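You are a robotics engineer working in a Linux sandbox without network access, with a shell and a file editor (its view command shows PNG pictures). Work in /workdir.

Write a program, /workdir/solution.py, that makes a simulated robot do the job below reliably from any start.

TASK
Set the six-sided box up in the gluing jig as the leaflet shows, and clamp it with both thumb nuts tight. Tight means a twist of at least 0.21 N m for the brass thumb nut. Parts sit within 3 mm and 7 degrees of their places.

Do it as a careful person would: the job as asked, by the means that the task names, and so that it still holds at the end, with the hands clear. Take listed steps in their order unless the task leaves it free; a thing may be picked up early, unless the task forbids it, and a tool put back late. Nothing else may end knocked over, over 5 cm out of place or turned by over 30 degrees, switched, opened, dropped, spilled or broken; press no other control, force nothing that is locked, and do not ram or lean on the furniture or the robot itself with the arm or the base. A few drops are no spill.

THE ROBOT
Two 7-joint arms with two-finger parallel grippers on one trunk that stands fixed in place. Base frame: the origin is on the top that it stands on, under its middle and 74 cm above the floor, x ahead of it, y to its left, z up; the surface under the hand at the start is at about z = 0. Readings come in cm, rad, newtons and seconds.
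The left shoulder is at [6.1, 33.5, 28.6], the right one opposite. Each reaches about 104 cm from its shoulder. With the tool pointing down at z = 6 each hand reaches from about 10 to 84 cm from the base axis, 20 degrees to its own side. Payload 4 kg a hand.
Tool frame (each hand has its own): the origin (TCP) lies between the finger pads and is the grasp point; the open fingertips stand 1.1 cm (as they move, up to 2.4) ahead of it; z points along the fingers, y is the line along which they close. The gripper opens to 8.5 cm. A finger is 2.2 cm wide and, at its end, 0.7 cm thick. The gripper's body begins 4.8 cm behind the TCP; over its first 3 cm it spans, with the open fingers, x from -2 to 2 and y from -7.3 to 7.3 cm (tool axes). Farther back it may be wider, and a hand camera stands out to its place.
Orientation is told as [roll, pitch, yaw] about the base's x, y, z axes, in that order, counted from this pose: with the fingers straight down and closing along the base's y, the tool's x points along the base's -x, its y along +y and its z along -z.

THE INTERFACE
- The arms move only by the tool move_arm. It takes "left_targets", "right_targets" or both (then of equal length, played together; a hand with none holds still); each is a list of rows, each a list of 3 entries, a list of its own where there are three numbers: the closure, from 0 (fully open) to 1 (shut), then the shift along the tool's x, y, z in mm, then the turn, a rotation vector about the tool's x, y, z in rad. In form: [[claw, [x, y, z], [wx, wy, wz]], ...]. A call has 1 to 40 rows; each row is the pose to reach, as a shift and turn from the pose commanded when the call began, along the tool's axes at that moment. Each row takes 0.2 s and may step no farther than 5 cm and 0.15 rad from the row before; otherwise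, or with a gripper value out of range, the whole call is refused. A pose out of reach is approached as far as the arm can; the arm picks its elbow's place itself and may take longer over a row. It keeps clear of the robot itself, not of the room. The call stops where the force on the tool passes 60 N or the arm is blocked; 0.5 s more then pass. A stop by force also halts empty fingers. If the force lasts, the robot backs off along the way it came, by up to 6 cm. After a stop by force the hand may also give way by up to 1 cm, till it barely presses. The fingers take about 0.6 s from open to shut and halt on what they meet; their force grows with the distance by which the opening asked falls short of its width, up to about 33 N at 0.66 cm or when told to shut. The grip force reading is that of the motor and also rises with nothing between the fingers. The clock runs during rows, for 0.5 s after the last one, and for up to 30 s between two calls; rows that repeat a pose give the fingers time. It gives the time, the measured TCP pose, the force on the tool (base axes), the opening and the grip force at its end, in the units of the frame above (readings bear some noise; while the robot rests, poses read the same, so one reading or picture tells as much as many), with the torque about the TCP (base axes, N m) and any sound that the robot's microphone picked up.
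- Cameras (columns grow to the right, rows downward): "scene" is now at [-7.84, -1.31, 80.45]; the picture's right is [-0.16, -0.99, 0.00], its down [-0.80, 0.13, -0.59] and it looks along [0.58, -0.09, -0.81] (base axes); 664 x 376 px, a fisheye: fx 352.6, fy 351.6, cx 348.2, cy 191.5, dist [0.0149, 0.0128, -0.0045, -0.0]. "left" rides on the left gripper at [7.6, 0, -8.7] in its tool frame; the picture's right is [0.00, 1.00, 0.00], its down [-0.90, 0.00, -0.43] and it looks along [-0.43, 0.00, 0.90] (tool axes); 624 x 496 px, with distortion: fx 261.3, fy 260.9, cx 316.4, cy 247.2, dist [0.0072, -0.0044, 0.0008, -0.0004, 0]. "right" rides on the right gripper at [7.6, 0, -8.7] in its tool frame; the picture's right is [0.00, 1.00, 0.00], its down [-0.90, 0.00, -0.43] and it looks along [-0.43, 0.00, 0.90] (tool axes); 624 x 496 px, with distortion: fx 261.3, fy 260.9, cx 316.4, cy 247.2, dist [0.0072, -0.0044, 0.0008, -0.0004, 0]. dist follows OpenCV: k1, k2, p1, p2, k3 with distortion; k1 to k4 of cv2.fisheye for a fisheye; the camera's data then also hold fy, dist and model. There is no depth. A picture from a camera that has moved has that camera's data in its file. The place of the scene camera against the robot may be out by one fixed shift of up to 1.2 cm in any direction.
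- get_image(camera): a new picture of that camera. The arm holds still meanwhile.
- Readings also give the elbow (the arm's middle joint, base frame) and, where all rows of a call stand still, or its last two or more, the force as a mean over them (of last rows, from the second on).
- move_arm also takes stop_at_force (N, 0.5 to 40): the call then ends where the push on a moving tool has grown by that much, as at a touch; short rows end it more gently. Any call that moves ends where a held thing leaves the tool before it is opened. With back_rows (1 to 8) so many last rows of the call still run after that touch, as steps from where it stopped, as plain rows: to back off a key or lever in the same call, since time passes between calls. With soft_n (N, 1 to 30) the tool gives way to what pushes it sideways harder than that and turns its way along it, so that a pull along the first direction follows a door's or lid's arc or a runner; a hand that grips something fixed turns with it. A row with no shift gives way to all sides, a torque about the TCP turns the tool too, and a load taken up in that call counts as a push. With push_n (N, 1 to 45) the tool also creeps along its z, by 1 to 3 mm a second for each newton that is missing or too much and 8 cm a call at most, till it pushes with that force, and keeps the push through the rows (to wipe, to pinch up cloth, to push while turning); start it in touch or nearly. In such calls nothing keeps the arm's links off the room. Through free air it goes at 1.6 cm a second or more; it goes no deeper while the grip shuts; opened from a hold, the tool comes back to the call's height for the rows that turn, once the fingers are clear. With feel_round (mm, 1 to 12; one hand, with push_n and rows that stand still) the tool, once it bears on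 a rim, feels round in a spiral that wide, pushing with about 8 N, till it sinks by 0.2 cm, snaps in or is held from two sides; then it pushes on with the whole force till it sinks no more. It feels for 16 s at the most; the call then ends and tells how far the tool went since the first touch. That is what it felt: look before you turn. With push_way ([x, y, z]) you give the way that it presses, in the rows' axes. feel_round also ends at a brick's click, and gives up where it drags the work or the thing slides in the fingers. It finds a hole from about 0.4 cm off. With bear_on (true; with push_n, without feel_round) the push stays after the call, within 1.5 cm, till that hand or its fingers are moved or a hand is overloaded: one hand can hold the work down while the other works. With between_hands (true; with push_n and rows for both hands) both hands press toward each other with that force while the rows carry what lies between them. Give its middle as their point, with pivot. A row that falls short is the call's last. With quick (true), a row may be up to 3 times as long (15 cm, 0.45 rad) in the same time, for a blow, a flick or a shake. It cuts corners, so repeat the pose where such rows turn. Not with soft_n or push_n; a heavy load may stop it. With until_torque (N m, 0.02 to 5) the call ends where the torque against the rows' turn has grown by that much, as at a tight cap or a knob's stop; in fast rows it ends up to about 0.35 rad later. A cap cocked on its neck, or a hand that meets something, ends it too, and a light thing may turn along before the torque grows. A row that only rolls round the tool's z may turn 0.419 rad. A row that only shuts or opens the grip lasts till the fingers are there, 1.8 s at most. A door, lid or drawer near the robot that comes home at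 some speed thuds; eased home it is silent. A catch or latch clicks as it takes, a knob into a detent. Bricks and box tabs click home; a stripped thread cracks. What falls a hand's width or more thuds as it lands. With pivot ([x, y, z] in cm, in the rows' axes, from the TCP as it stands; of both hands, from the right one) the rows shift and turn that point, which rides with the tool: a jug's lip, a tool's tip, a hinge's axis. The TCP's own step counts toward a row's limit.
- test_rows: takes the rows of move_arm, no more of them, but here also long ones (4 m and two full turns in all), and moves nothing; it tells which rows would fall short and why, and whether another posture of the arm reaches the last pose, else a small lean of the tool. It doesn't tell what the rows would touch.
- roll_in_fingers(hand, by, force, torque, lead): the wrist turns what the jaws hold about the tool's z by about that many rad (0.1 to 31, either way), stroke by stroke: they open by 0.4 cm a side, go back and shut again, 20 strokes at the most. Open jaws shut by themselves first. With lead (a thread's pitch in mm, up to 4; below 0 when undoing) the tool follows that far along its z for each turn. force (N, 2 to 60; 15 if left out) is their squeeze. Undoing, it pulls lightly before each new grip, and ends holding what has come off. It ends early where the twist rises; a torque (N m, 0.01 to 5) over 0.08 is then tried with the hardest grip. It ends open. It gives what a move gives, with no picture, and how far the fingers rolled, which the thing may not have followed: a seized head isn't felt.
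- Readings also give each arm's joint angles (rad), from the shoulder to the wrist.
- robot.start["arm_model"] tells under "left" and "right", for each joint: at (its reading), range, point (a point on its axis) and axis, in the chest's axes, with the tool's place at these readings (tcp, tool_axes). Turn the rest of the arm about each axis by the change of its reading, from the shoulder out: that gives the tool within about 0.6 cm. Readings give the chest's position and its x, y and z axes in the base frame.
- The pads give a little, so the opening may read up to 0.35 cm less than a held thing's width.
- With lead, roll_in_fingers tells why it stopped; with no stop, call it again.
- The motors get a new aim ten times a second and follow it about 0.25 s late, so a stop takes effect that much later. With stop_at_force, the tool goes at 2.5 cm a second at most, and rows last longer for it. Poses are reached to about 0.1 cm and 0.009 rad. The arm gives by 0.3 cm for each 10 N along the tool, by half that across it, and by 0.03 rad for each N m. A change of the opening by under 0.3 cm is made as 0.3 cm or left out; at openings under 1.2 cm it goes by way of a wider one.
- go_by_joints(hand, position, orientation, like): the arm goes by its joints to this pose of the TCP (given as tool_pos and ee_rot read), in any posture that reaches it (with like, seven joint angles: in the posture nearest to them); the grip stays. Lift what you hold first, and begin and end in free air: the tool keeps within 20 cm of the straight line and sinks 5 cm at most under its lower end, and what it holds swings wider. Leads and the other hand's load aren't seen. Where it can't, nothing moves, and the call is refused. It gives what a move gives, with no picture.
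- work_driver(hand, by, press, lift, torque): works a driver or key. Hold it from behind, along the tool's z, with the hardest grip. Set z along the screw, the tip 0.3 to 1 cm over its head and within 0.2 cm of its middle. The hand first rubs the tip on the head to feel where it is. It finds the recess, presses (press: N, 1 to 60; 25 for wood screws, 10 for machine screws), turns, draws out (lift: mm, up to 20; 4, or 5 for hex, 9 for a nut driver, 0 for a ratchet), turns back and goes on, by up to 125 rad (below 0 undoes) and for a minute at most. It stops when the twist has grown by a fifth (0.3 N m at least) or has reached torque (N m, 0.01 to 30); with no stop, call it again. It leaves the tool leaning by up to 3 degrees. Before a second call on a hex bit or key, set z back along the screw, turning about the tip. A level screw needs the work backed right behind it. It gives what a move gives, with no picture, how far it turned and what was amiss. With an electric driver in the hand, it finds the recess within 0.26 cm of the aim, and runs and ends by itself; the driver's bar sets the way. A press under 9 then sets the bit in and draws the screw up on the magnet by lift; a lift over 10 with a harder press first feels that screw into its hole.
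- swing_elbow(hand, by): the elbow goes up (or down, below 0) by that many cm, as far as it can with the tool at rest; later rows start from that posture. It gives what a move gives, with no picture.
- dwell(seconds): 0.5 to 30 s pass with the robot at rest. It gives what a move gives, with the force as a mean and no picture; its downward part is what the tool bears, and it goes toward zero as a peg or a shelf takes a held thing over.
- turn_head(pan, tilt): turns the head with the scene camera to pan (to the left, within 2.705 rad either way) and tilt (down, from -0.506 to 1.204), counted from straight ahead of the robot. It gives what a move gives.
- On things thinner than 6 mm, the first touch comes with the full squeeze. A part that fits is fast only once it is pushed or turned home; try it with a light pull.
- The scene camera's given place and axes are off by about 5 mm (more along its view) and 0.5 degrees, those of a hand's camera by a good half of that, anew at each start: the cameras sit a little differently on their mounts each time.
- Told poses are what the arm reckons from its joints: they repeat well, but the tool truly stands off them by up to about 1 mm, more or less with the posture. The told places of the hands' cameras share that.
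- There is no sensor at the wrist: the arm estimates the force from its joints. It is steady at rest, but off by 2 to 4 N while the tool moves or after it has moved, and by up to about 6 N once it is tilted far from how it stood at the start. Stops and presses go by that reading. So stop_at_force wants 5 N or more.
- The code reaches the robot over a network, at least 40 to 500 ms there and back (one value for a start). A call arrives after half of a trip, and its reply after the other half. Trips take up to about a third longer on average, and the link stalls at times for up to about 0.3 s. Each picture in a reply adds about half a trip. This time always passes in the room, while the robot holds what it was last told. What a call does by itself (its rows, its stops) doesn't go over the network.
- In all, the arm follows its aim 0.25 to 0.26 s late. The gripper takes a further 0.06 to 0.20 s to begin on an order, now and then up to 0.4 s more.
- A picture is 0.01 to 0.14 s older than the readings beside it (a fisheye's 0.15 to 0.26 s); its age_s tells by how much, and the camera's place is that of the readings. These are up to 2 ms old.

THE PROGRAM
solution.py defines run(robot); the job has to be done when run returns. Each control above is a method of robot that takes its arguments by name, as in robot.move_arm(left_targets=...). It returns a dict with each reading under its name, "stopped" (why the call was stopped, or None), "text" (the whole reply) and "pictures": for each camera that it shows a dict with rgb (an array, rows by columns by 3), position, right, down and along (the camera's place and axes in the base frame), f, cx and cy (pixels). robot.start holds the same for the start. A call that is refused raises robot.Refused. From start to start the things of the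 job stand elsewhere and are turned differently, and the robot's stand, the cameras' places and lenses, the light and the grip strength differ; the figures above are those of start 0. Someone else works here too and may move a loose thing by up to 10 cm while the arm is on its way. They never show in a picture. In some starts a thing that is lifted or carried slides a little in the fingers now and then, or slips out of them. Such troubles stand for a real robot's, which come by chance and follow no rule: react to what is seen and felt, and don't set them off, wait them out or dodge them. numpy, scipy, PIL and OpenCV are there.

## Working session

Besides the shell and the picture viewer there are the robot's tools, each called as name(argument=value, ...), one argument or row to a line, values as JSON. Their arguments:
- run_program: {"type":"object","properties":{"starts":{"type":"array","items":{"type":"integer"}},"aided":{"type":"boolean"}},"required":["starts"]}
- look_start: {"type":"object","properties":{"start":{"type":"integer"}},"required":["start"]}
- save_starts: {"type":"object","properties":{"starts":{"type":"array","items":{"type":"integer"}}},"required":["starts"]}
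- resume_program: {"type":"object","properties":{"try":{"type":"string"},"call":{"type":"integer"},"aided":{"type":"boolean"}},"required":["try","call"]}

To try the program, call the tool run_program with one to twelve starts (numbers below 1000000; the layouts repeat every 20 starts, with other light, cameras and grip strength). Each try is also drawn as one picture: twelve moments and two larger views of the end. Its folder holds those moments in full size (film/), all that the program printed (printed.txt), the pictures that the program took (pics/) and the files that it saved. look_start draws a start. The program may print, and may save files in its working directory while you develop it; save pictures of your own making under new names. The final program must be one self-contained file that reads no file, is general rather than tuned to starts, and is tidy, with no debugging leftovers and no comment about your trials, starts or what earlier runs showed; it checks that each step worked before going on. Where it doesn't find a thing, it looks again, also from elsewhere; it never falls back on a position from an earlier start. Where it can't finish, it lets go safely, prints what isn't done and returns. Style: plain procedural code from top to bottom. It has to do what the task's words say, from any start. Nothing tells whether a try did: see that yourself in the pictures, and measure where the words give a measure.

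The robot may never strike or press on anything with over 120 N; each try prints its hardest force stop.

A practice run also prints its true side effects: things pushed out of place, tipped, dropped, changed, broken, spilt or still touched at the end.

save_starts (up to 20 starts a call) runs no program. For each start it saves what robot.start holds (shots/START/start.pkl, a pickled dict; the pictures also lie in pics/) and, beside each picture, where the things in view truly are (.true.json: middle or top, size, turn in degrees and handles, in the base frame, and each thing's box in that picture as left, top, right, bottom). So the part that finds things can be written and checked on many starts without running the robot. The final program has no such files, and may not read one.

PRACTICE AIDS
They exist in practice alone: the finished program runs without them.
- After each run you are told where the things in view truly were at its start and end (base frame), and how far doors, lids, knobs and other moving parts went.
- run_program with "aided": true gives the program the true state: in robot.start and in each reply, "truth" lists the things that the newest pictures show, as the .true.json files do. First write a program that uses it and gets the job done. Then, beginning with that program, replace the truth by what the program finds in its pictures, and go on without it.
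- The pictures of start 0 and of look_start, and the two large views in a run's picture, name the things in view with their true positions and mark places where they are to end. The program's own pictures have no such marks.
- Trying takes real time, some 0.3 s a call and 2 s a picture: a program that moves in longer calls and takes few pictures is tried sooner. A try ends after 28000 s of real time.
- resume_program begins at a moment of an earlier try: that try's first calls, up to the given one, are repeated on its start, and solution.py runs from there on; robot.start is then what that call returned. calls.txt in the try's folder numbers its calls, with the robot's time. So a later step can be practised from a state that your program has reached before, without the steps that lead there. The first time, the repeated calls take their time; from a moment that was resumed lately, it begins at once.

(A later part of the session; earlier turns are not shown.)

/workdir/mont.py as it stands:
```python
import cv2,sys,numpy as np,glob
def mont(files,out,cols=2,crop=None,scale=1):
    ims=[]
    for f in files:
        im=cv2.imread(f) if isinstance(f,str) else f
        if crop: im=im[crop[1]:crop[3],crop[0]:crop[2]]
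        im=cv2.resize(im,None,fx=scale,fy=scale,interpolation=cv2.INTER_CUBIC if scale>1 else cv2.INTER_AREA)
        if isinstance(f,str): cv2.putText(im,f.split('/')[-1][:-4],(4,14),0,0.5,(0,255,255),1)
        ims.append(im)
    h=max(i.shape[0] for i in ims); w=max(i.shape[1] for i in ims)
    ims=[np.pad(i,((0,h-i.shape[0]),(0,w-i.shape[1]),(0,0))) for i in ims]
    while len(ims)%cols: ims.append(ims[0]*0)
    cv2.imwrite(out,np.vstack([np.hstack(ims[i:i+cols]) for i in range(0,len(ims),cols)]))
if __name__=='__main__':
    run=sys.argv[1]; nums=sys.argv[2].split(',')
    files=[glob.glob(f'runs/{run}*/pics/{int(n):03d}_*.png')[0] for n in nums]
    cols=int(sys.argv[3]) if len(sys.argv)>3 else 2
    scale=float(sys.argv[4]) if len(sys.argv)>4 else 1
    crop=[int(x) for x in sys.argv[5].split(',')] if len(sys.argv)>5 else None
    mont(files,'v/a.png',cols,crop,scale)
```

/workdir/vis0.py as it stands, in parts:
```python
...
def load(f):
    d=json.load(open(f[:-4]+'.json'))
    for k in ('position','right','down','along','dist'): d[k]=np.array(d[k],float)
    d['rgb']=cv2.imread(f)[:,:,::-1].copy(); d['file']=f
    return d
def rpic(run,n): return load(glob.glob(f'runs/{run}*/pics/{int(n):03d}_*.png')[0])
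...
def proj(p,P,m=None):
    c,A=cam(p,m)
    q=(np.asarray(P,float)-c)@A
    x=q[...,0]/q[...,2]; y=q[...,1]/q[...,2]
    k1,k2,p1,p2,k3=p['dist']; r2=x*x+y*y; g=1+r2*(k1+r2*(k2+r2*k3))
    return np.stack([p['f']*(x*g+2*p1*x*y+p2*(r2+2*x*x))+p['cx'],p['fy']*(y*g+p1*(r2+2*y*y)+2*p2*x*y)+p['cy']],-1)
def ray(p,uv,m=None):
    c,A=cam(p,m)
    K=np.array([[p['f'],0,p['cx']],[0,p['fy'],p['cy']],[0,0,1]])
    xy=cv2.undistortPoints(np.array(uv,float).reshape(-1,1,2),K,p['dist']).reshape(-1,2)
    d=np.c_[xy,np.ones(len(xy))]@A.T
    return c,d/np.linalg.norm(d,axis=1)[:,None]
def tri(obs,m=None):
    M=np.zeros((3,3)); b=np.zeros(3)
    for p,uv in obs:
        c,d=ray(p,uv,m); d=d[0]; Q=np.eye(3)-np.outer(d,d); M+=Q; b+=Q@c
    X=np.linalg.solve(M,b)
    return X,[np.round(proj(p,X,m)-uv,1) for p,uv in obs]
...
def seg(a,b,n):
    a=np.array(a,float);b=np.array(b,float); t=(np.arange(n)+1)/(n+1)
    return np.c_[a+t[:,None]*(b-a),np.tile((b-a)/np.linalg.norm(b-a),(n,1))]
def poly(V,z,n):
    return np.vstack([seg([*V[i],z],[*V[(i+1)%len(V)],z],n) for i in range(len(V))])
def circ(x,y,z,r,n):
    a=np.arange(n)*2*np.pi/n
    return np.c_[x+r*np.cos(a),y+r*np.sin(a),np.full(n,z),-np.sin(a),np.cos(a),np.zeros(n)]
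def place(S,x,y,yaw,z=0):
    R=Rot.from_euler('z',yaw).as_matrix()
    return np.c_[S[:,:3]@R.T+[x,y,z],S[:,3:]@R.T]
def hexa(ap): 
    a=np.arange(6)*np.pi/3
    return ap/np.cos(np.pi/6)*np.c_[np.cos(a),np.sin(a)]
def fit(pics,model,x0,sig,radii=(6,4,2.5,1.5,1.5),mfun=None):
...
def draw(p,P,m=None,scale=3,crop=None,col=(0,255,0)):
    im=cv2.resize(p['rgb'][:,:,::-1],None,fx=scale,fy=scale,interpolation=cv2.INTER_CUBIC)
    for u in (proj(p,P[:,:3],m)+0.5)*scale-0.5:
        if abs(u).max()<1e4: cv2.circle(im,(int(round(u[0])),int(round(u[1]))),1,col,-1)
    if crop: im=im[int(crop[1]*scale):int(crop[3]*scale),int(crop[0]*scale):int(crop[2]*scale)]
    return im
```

View /workdir/v/a.png

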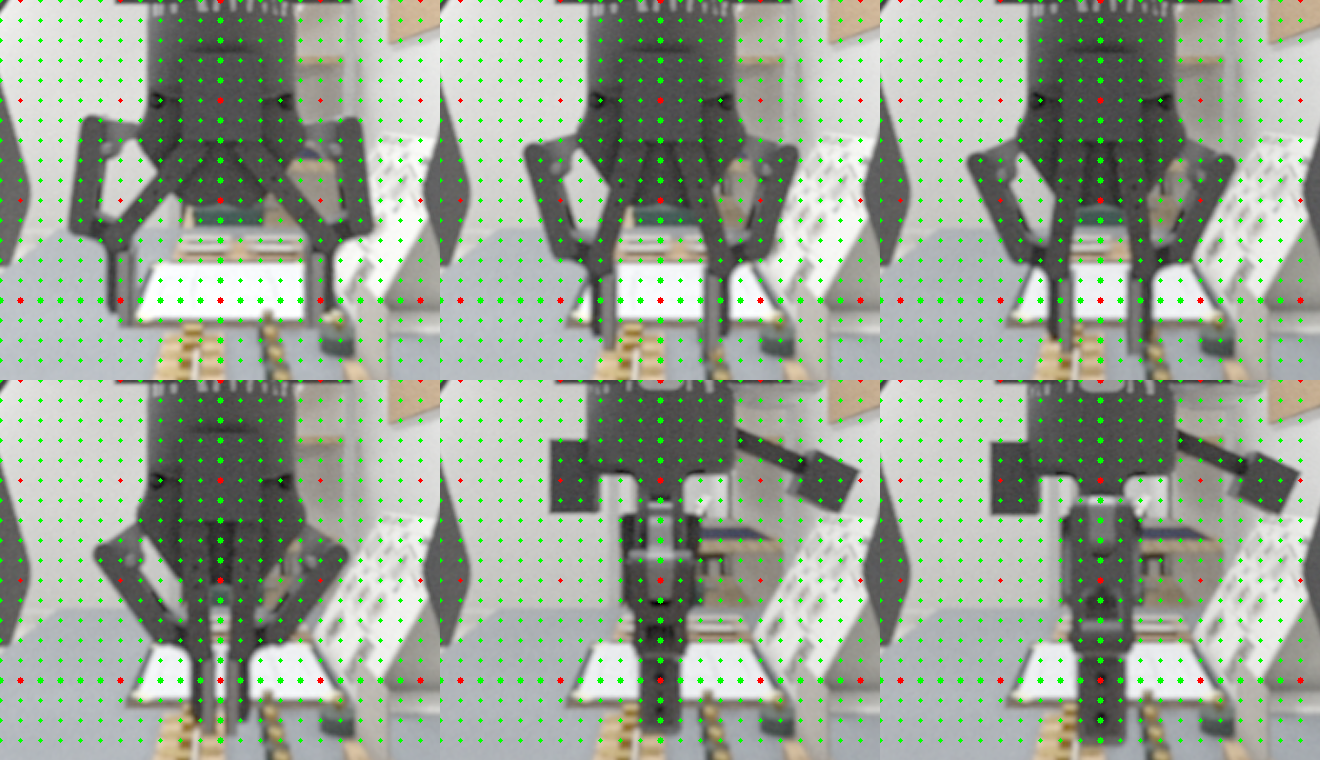

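View /workdir/v/b.png

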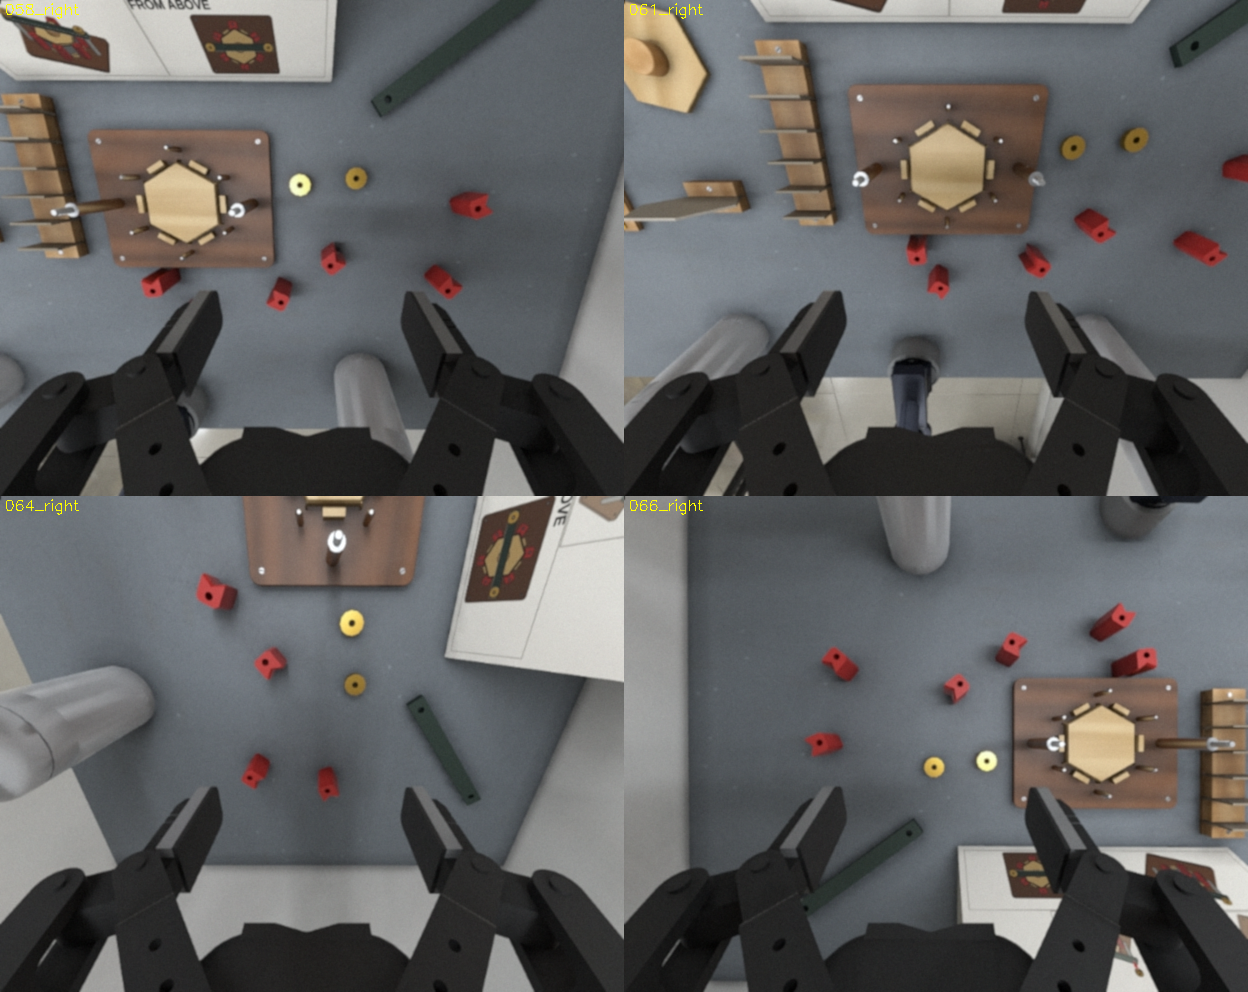

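```bash
cd /workdir; cat > m4.py <<'E'
from vis0 import *
from mont import mont
np.set_printoptions(precision=3,suppress=True,linewidth=150)
m=np.load('jigfit.npy')[20:26]
def onz(p,uv,z,m=m):
    c,d=ray(p,uv,m); return c+d*((z-c[2])/d[:,2:])
p66,p58,p61,p64=[rpic('004',n) for n in (66,58,61,64)]
print('wall',onz(p66,[(64,50),(64,300)],0)); print('leaflet',onz(p66,[(334,351)],0),onz(p61,[(140,22),(510,23)],0))
print('table near',onz(p61,[(100,377),(400,377)],0),'mast',onz(p66,[(510,42),(478,15),(545,5)],0),'base',onz(p66,[(297,78)],0))
print('back wall',onz(p64,[(583,185),(505,365)],0))
# block
pics=[rpic('003',n) for n in (28,31,33,36,39,41)]
def model(x,j):
    X,Y,yaw,w,back,ch,tipx,apex,zt,hr,tipb,zc=x[:12]
    V=[(tipx,w),(-back+ch,w),(-back,w-ch),(-back,-w+ch),(-back+ch,-w),(tipx,-w),(apex,0)]
    S=[poly(V,zt,4),circ(0,0,zt,hr,10)]
    if j in (1,):
        S.append(seg([tipb,w,0],[tipb,w,zc],6)); S.append(seg([tipb,w,0],[-back+ch,w,0],4))
    if j in (2,3):
        for s in (-1,1):
            S.append(seg([tipb,s*w,0],[tipb,s*w,zc],6)); S.append(seg([tipb,s*w,zc],[tipb-w*0.577,0,zc],4))
    return place(np.vstack(S),X,Y,yaw)
x0=[29.5,-27.8,np.radians(129),1.3,0.95,0.3,1.6,0.85,5.5,0.42,1.9,4.8]+[0]*6*len(pics)
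sig=[.3,.3,.05]+[.2]*9+([.03]*3+[.001]*3)*len(pics)
mf=lambda x,j:m+x[12+6*j:18+6*j]
x,sd,med=fit(pics,model,x0,sig,mfun=mf,radii=(8,6,4,3,2,1.5,1.5))
for n,a,b in zip('X Y yaw w back ch tipx apex zt hr tipb zc'.split(),x,sd): print(n,round(a,3),round(b,3))
mont([draw(pics[j],model(x,j),mf(x,j),4,(260,185,370,300)) for j in range(6)],'v/a.png',3)
E
time python3 m4.py
```

```text
wall [[  6.005 -69.211   0.   ]
 [ 45.296 -69.526   0.   ]]
leaflet [[ 53.5   -26.992   0.   ]] [[ 53.379  15.387   0.   ]
 [ 53.21  -27.702   0.   ]]
table near [[ -6.73   41.496   0.   ]
 [ -6.678 -23.007   0.   ]] mast [[ 4.939  0.594  0.   ]
 [ 0.732 -4.423  0.   ]
 [-0.908  6.128  0.   ]] base [[ 10.509 -32.735   0.   ]]
back wall [[ 74.533 -30.562   0.   ]
 [ 74.801 -68.217   0.   ]]
X 29.499 0.017
Y -27.823 0.017
yaw 2.242 0.009
w 1.311 0.006
back 0.631 0.017
ch 0.088 0.018
tipx 1.506 0.162
apex 0.516 0.047
zt 5.454 0.025
hr 0.007 0.008
tipb 1.794 0.024
zc 4.784 0.086
real	0m11.444s
user	0m18.100s
sys	0m0.321s
```

View /workdir/v/a.png

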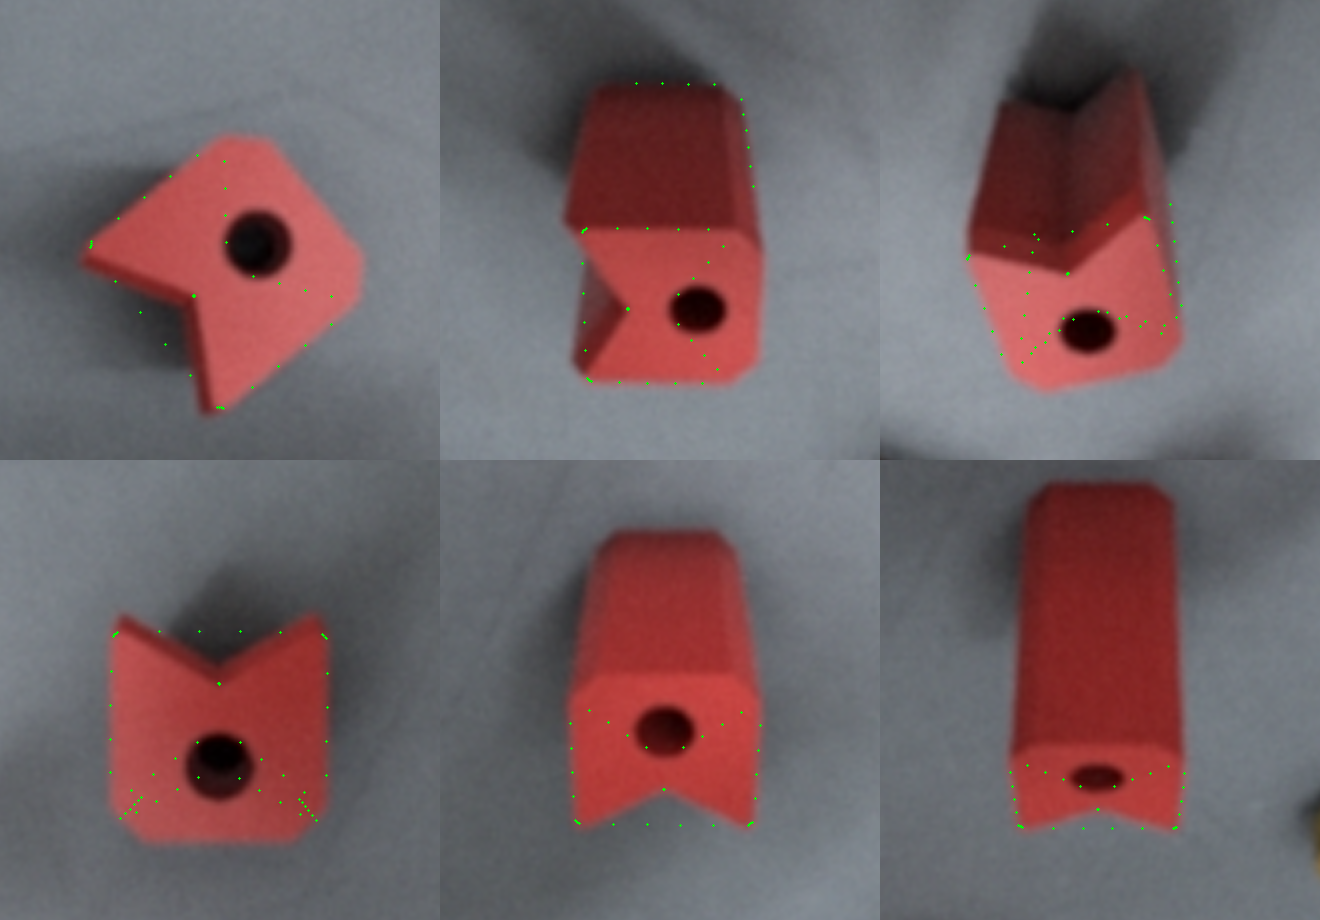

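```bash
cd /workdir; cat > m5.py <<'E'
from vis0 import *
from mont import mont
np.set_printoptions(precision=3,suppress=True,linewidth=150)
m=np.load('jigfit.npy')[20:26]
def go(pics,model,names,x0,sig,m,radii=(6,4,3,2,1.5,1.5)):
    n=len(x0); x0=list(x0)+[0]*6*len(pics); sig=list(sig)+([.03]*3+[.001]*3)*len(pics)
    mf=lambda x,j:m+x[n+6*j:n+6+6*j]
    x,sd,med=fit(pics,model,x0,sig,mfun=mf,radii=radii)
    print({a:(round(float(b),3)) for a,b in zip(names.split(),x)},med)
    return x,mf
pics=[rpic('003',n) for n in (28,31,33,36,39,41)]
def model(x,j):
    X,Y,yaw,w,back,ch,tipx,apex,zt,hr,tipb,zc=x[:12]
    V=[(-tipx,w),(back-ch,w),(back,w-ch),(back,-w+ch),(back-ch,-w),(-tipx,-w),(-apex,0)]
    S=[poly(V,zt,4),circ(0,0,zt,hr,10)]
    if j in (1,):
        S.append(seg([-tipb,-w,0],[-tipb,-w,zc],6)); S.append(seg([-tipb,-w,0],[back-ch,-w,0],4))
    if j in (2,3):
        for s in (-1,1):
            S.append(seg([-tipb,s*w,zc],[-tipb+w*0.577,0,zc],4))
    if j==2:
        for s in (-1,1): S.append(seg([-tipb,s*w,0],[-tipb,s*w,zc],6))
    return place(np.vstack(S),X,Y,yaw)
x,mf=go(pics,model,'X Y yaw w back ch tipx apex zt hr tipb zc',[28.95,-27.15,np.radians(129),1.3,0.9,0.35,1.7,0.95,5.5,0.41,1.9,5.0],[.3,.3,.05]+[.1]*9,m)
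ims=[draw(pics[j],model(x,j),mf(x,j),4,(260,185,370,300)) for j in (1,2,3)]
pics=[rpic('003',n) for n in (45,47,39,6)]
def model(x,j):
    X,Y,z,r,hr=x[:5]
    return np.vstack([circ(X,Y,z,r,24),circ(X,Y,z,hr,10)])
x,mf=go(pics[:2],model,'X Y z r hr',[40.6,-30.7,1.7,1.47,0.42],[.2]*5,m)
pics=[rpic('003',n) for n in (50,52)]+[rpic('004',n) for n in (58,64)]
def model(x,j):
    X,Y,yaw,L,w,z,hx,hr=x[:8]
    return place(np.vstack([poly([(L,w),(-L,w),(-L,-w),(L,-w)],z,8),circ(hx,0,z,hr,10),circ(-hx,0,z,hr,10)]),X,Y,yaw)
x,mf=go(pics,model,'X Y yaw L w z hx hr',[56.5,-42.5,np.radians(-54),11.5,1.3,1.3,9.8,.5],[.2,.2,.02]+[.1]*5,m)
ims.append(draw(pics[0],model(x,0),mf(x,0),2,(380,150,600,380)))
pics=[rpic('003',n) for n in (68,70,75,66)]
def model(x,j):
    X,Y,yaw,ap,z,kr,kz=x[:7]
    return place(np.vstack([poly(hexa(ap),z,6),circ(0,0,kz,kr,20)]),X,Y,yaw)
n=7
x,sd,med=fit(pics,model,[49.7,29.4,np.radians(166+30),5.2,0.8,1.6,2.9]+[0]*6,[.03,.03,.02,.02,.2,.2,.02]+[.3]*3+[.005]*3,mfun=lambda x,j:x[7:13],radii=(8,6,4,3,2,1.5))
print(x); ml=x[7:13]; np.save('ml.npy',ml)
ims.append(draw(pics[1],model(x,1),ml,2,(200,130,420,360)))
p=rpic('003',59)
def onz(p,uv,z,m=ml):
    c,d=ray(p,uv,m); return c+d*((z-c[2])/d[:,2:])
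p56=rpic('003',56)
for z in (1.6,2.0,2.4): print(z,onz(p56,[(281,97),(349,97),(452,127),(446,185)],z).ravel())
print(tri([(p56,np.array([349,97.])),(rpic('003',61),np.array([1075-880+100,135+20.]))],ml))
print(tri([(p56,np.array([315,110.])),(rpic('003',61),np.array([1056-880+100,176+20.]))],ml))
print(tri([(p56,np.array([491,174.])),(rpic('003',68),np.array([75+100,434-380+20.]))],ml))
ims.append(draw(p56,np.vstack([seg([31+3.6*k+s,13.5-2.85,5.1],[31+3.6*k+s,13.5+2.85,5.1],6) for k in range(6) for s in (-.15,.15)]),ml,2,(200,90,420,320)))
mont(ims,'v/a.png',3)
E
time python3 m5.py
```

```text
{'X': 28.869, 'Y': -27.051, 'yaw': 2.254, 'w': 1.311, 'back': 0.908, 'ch': 0.412, 'tipx': 1.725, 'apex': 0.979, 'zt': 5.477, 'hr': 0.398, 'tipb': 1.951, 'zc': 5.049} 0.08210069101835668
{'X': 40.656, 'Y': -30.737, 'z': 1.687, 'r': 1.479, 'hr': 0.394} 0.10742505003838891
{'X': 56.551, 'Y': -42.524, 'yaw': -0.945, 'L': 11.505, 'w': 1.293, 'z': 1.285, 'hx': 9.798, 'hr': 0.449} 0.11184020454275892
[49.714 29.398  3.424  5.193  0.901  1.758  2.896 -0.085  0.252  0.004 -0.005  0.002 -0.001]
1.6 [28.855 10.979  1.6   28.859 16.044  1.6   30.909 24.076  1.6   35.299 24.354  1.6  ]
2.0 [28.925 11.026  2.    28.928 15.999  2.    30.941 23.886  2.    35.252 24.16   2.   ]
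2.4 [28.995 11.074  2.4   28.998 15.955  2.4   30.974 23.697  2.4   35.206 23.965  2.4  ]
(array([28.755, 16.139,  0.901]), [array([0.2, 0.3]), array([-0.4, -0. ])])
(array([29.754, 13.495,  1.948]), [array([-0.2, -0.2]), array([0.3, 0. ])])
(array([34.408, 27.591,  2.024]), [array([-0.2,  0.3]), array([-0.1, -0.4])])
real	0m13.391s
user	0m17.524s
sys	0m0.275s
```

View /workdir/v/a.png

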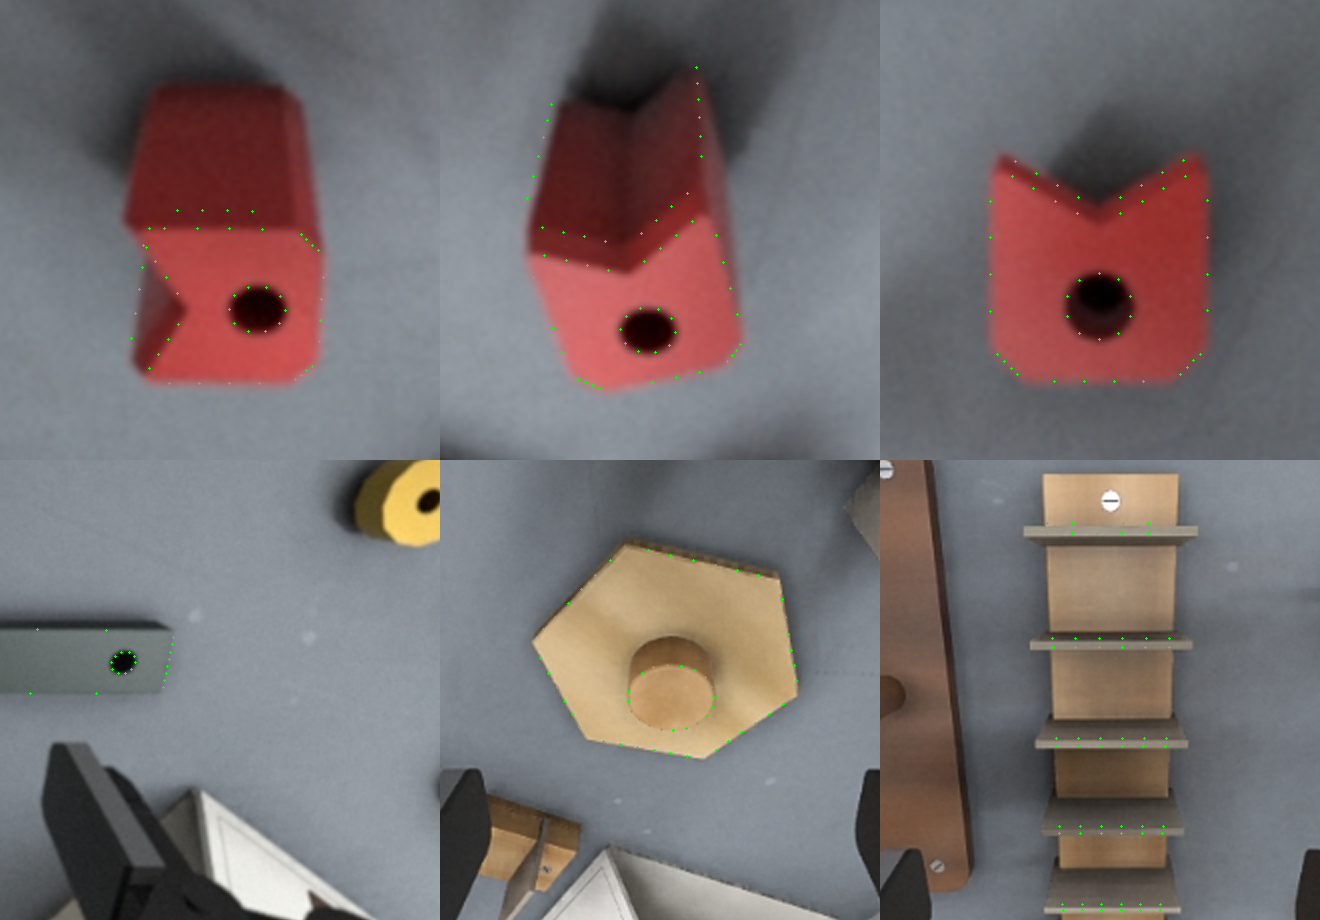

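```bash
cd /workdir; cat > m6.py <<'E'
from vis0 import *
import collections
np.set_printoptions(precision=2,suppress=True,linewidth=150)
D=collections.defaultdict(list); tabs=[]
for s in range(20):
    seen={}
    for f in glob.glob(f'shots/{s}/pics/*.true.json'):
        for t in json.load(open(f))['things']: seen[(t['name'],tuple(t['centre']))]=t
    b=[t for t in seen.values() if t['name'].startswith('six')][0]['centre']; jx,jy=b[0]+4,b[1]-33.5
    for h in ('left','right'):
        p=load(f'shots/{s}/pics/000_{h}.png'); im=cv2.GaussianBlur(p['rgb'].astype(np.float32),(0,0),0.8)
        def col(P):
            uv=proj(p,np.array(P,float).reshape(-1,3)); ok=(uv[:,0]>3)&(uv[:,0]<620)&(uv[:,1]>3)&(uv[:,1]<280)
            return im[np.round(uv[ok,1]).astype(int),np.round(uv[ok,0]).astype(int)]
        X,Y=np.meshgrid(np.arange(-35,15,1.),np.arange(-60,40,1.))
        tab=np.median(col(np.c_[X.ravel()+jx,Y.ravel()+jy,0*X.ravel()]),0); tabs.append(tab)
        def add(n,P):
            c=col(P)
            if len(c): c=np.log((np.median(c,0)+4)/(tab+4)); D[n].append([c[0]-c[1],c[1]-c[2],c[1]])
        for k in range(30): add('table',[jx+np.random.uniform(-35,-12),jy+np.random.uniform(-15,25),0])
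        add('core',[jx,jy,2.6]); add('plate',[jx-8,jy+6,1.2]); add('plate',[jx+8,jy-6,1.2])
        add('rack',[jx-7.4,jy+18,2]); add('leaf',[jx+17,jy,1])
        for t in seen.values():
            c=np.array(t['centre']); a=np.radians(t['yaw']); u=np.array([np.cos(a),np.sin(a),0]); v=np.array([-u[1],u[0],0])
            if t['name'].startswith('red'): add('block',[c+[0,0,2.7]+k*.85*v for k in (-1,1)]); add('blockside',c)
            if t['name'].startswith('brass'): add('nut',[c+[0,0,.8]+k*.9*w for k in (-1,1) for w in (u,v)])
            if t['name'].startswith('green'):
                for k in (-7,0,7): add('bar',c+[0,0,.6]+k*u)
            if t['name'].startswith('press'): add('pad',[c+[0,0,-.6]+k*3.5*w for k in (-1,1) for w in (u,v)])
            if t['name'].startswith('six') and abs(p['position'][0]-c[0])>7: add('board',c+[0,0,2])
print(np.array(tabs).min(0),np.array(tabs).max(0),np.percentile(np.array(tabs)[:,0]/np.array(tabs)[:,2],[0,50,100]))
for n,v in D.items():
    v=np.array(v); print(f'{n:10s}{len(v):5d}',' r-g',np.percentile(v[:,0],[0,5,50,95,100]),' g-b',np.percentile(v[:,1],[0,5,50,95,100]),' g',np.percentile(v[:,2],[0,5,50,95,100]))
E
python3 m6.py
```

```text
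[81.26 74.02 74.05] [140.97 134.85 129.68] [0.97 1.07 1.39]
table       191  r-g [-0.15 -0.09 -0.07  0.12  1.16]  g-b [-0.09 -0.07 -0.04  0.01  0.27]  g [-1.4  -0.19  0.21  0.32  0.59]
core         39  r-g [-0.04  0.02  0.1   0.15  0.17]  g-b [0.16 0.19 0.29 0.34 0.36]  g [0.27 0.37 0.54 0.65 0.68]
plate        69  r-g [0.12 0.14 0.22 0.3  0.33]  g-b [0.06 0.08 0.16 0.26 0.29]  g [-0.47 -0.44 -0.14  0.11  0.14]
rack         25  r-g [0.12 0.13 0.16 0.18 0.18]  g-b [0.2  0.21 0.26 0.29 0.31]  g [0.29 0.32 0.39 0.48 0.49]
leaf         40  r-g [-0.07 -0.04 -0.02  0.04  0.33]  g-b [-0.01 -0.01  0.03  0.06  0.23]  g [-0.78  0.29  0.55  0.7   0.76]
block       122  r-g [0.45 0.59 0.91 1.07 1.18]  g-b [-0.05 -0.04  0.03  0.07  0.08]  g [-1.05 -0.8  -0.54  0.01  0.09]
blockside   131  r-g [-0.01  0.62  1.02  1.23  1.43]  g-b [-0.07 -0.04  0.03  0.09  0.14]  g [-1.94 -1.34 -0.82 -0.04  0.2 ]
pad          31  r-g [0.07 0.08 0.12 0.17 0.17]  g-b [0.22 0.25 0.31 0.36 0.36]  g [0.34 0.35 0.45 0.56 0.62]
bar          75  r-g [-0.23 -0.22 -0.17 -0.06 -0.03]  g-b [-0.01  0.02  0.07  0.1   0.11]  g [-0.82 -0.75 -0.54 -0.02  0.54]
nut          20  r-g [-0.05 -0.05  0.17  0.23  0.24]  g-b [0.04 0.05 0.7  0.78 0.78]  g [-0.34 -0.22 -0.09  0.64  0.69]
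board         2  r-g [0.02 0.02 0.04 0.05 0.05]  g-b [0.13 0.13 0.14 0.14 0.15]  g [-0.08 -0.08 -0.03  0.01  0.01]
```

```bash
cd /workdir; cat > m7.py <<'E'
from vis0 import *
from mont import mont
np.set_printoptions(precision=1,suppress=True,linewidth=150)
m=np.load('jigfit.npy')[20:26]; ml=np.load('ml.npy')
R=lambda u,v:np.array([623-u,495-v],float)
print('leaflet top',tri([(rpic('002',7),R(162,211)),(rpic('002',9),R(667-624,211)),(rpic('002',16),R(712-624,623-496))],m))
print('leaflet top',tri([(rpic('002',9),R(1139-624,210)),(rpic('002',12),R(389,707-496))],m))
p=rpic('003',75)
def rect(p,z,m,s=12):
    Y,X=np.meshgrid(np.arange(75,5,-1/s),np.arange(75,20,-1/s))
    uv=proj(p,np.stack([X,Y,X*0+z],-1),m).astype(np.float32)
    im=cv2.remap(p['rgb'][:,:,::-1],uv[...,0],uv[...,1],cv2.INTER_CUBIC)
    for x in range(25,75,5):
        for y in range(10,75,5):
            cv2.circle(im,((75-y)*s,(75-x)*s),2,(0,255,0),-1)
            if x%10==0 and y%10==0: cv2.putText(im,f'{x},{y}',((75-y)*s,(75-x)*s),0,0.35,(0,255,255))
    return im
mont([rect(p,1,ml,10),rect(rpic('003',0),1,ml,10) if 'left' in rpic('003',0)['file'] else rect(load('shots/0/pics/000_left.png'),1,ml,10)],'v/a.png',2)
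print('other board',tri([(rpic('003',68),np.array([408+100,613-380+20.])),(rpic('003',70),np.array([819-440+100,622-380+20.]))],ml))
print('other board',tri([(rpic('003',68),np.array([318+100,568-380+20.])),(rpic('003',70),np.array([746-440+100,515-380+20.]))],ml))
E
python3 m7.py
```

```text
leaflet top (array([67.8, 14.7, 26.2]), [array([-0.6, -0.3]), array([-1.3,  0. ]), array([1.6, 0.4])])
leaflet top (array([ 67.9, -27.1,  26.5]), [array([ 0. , -0.3]), array([-0. ,  0.3])])
other board (array([51.6, 38.6, 11.7]), [array([0.5, 0.3]), array([-0.7, -0.3])])
other board (array([51.7, 38.6,  0.8]), [array([0.4, 0.4]), array([-0.6, -0.2])])
```

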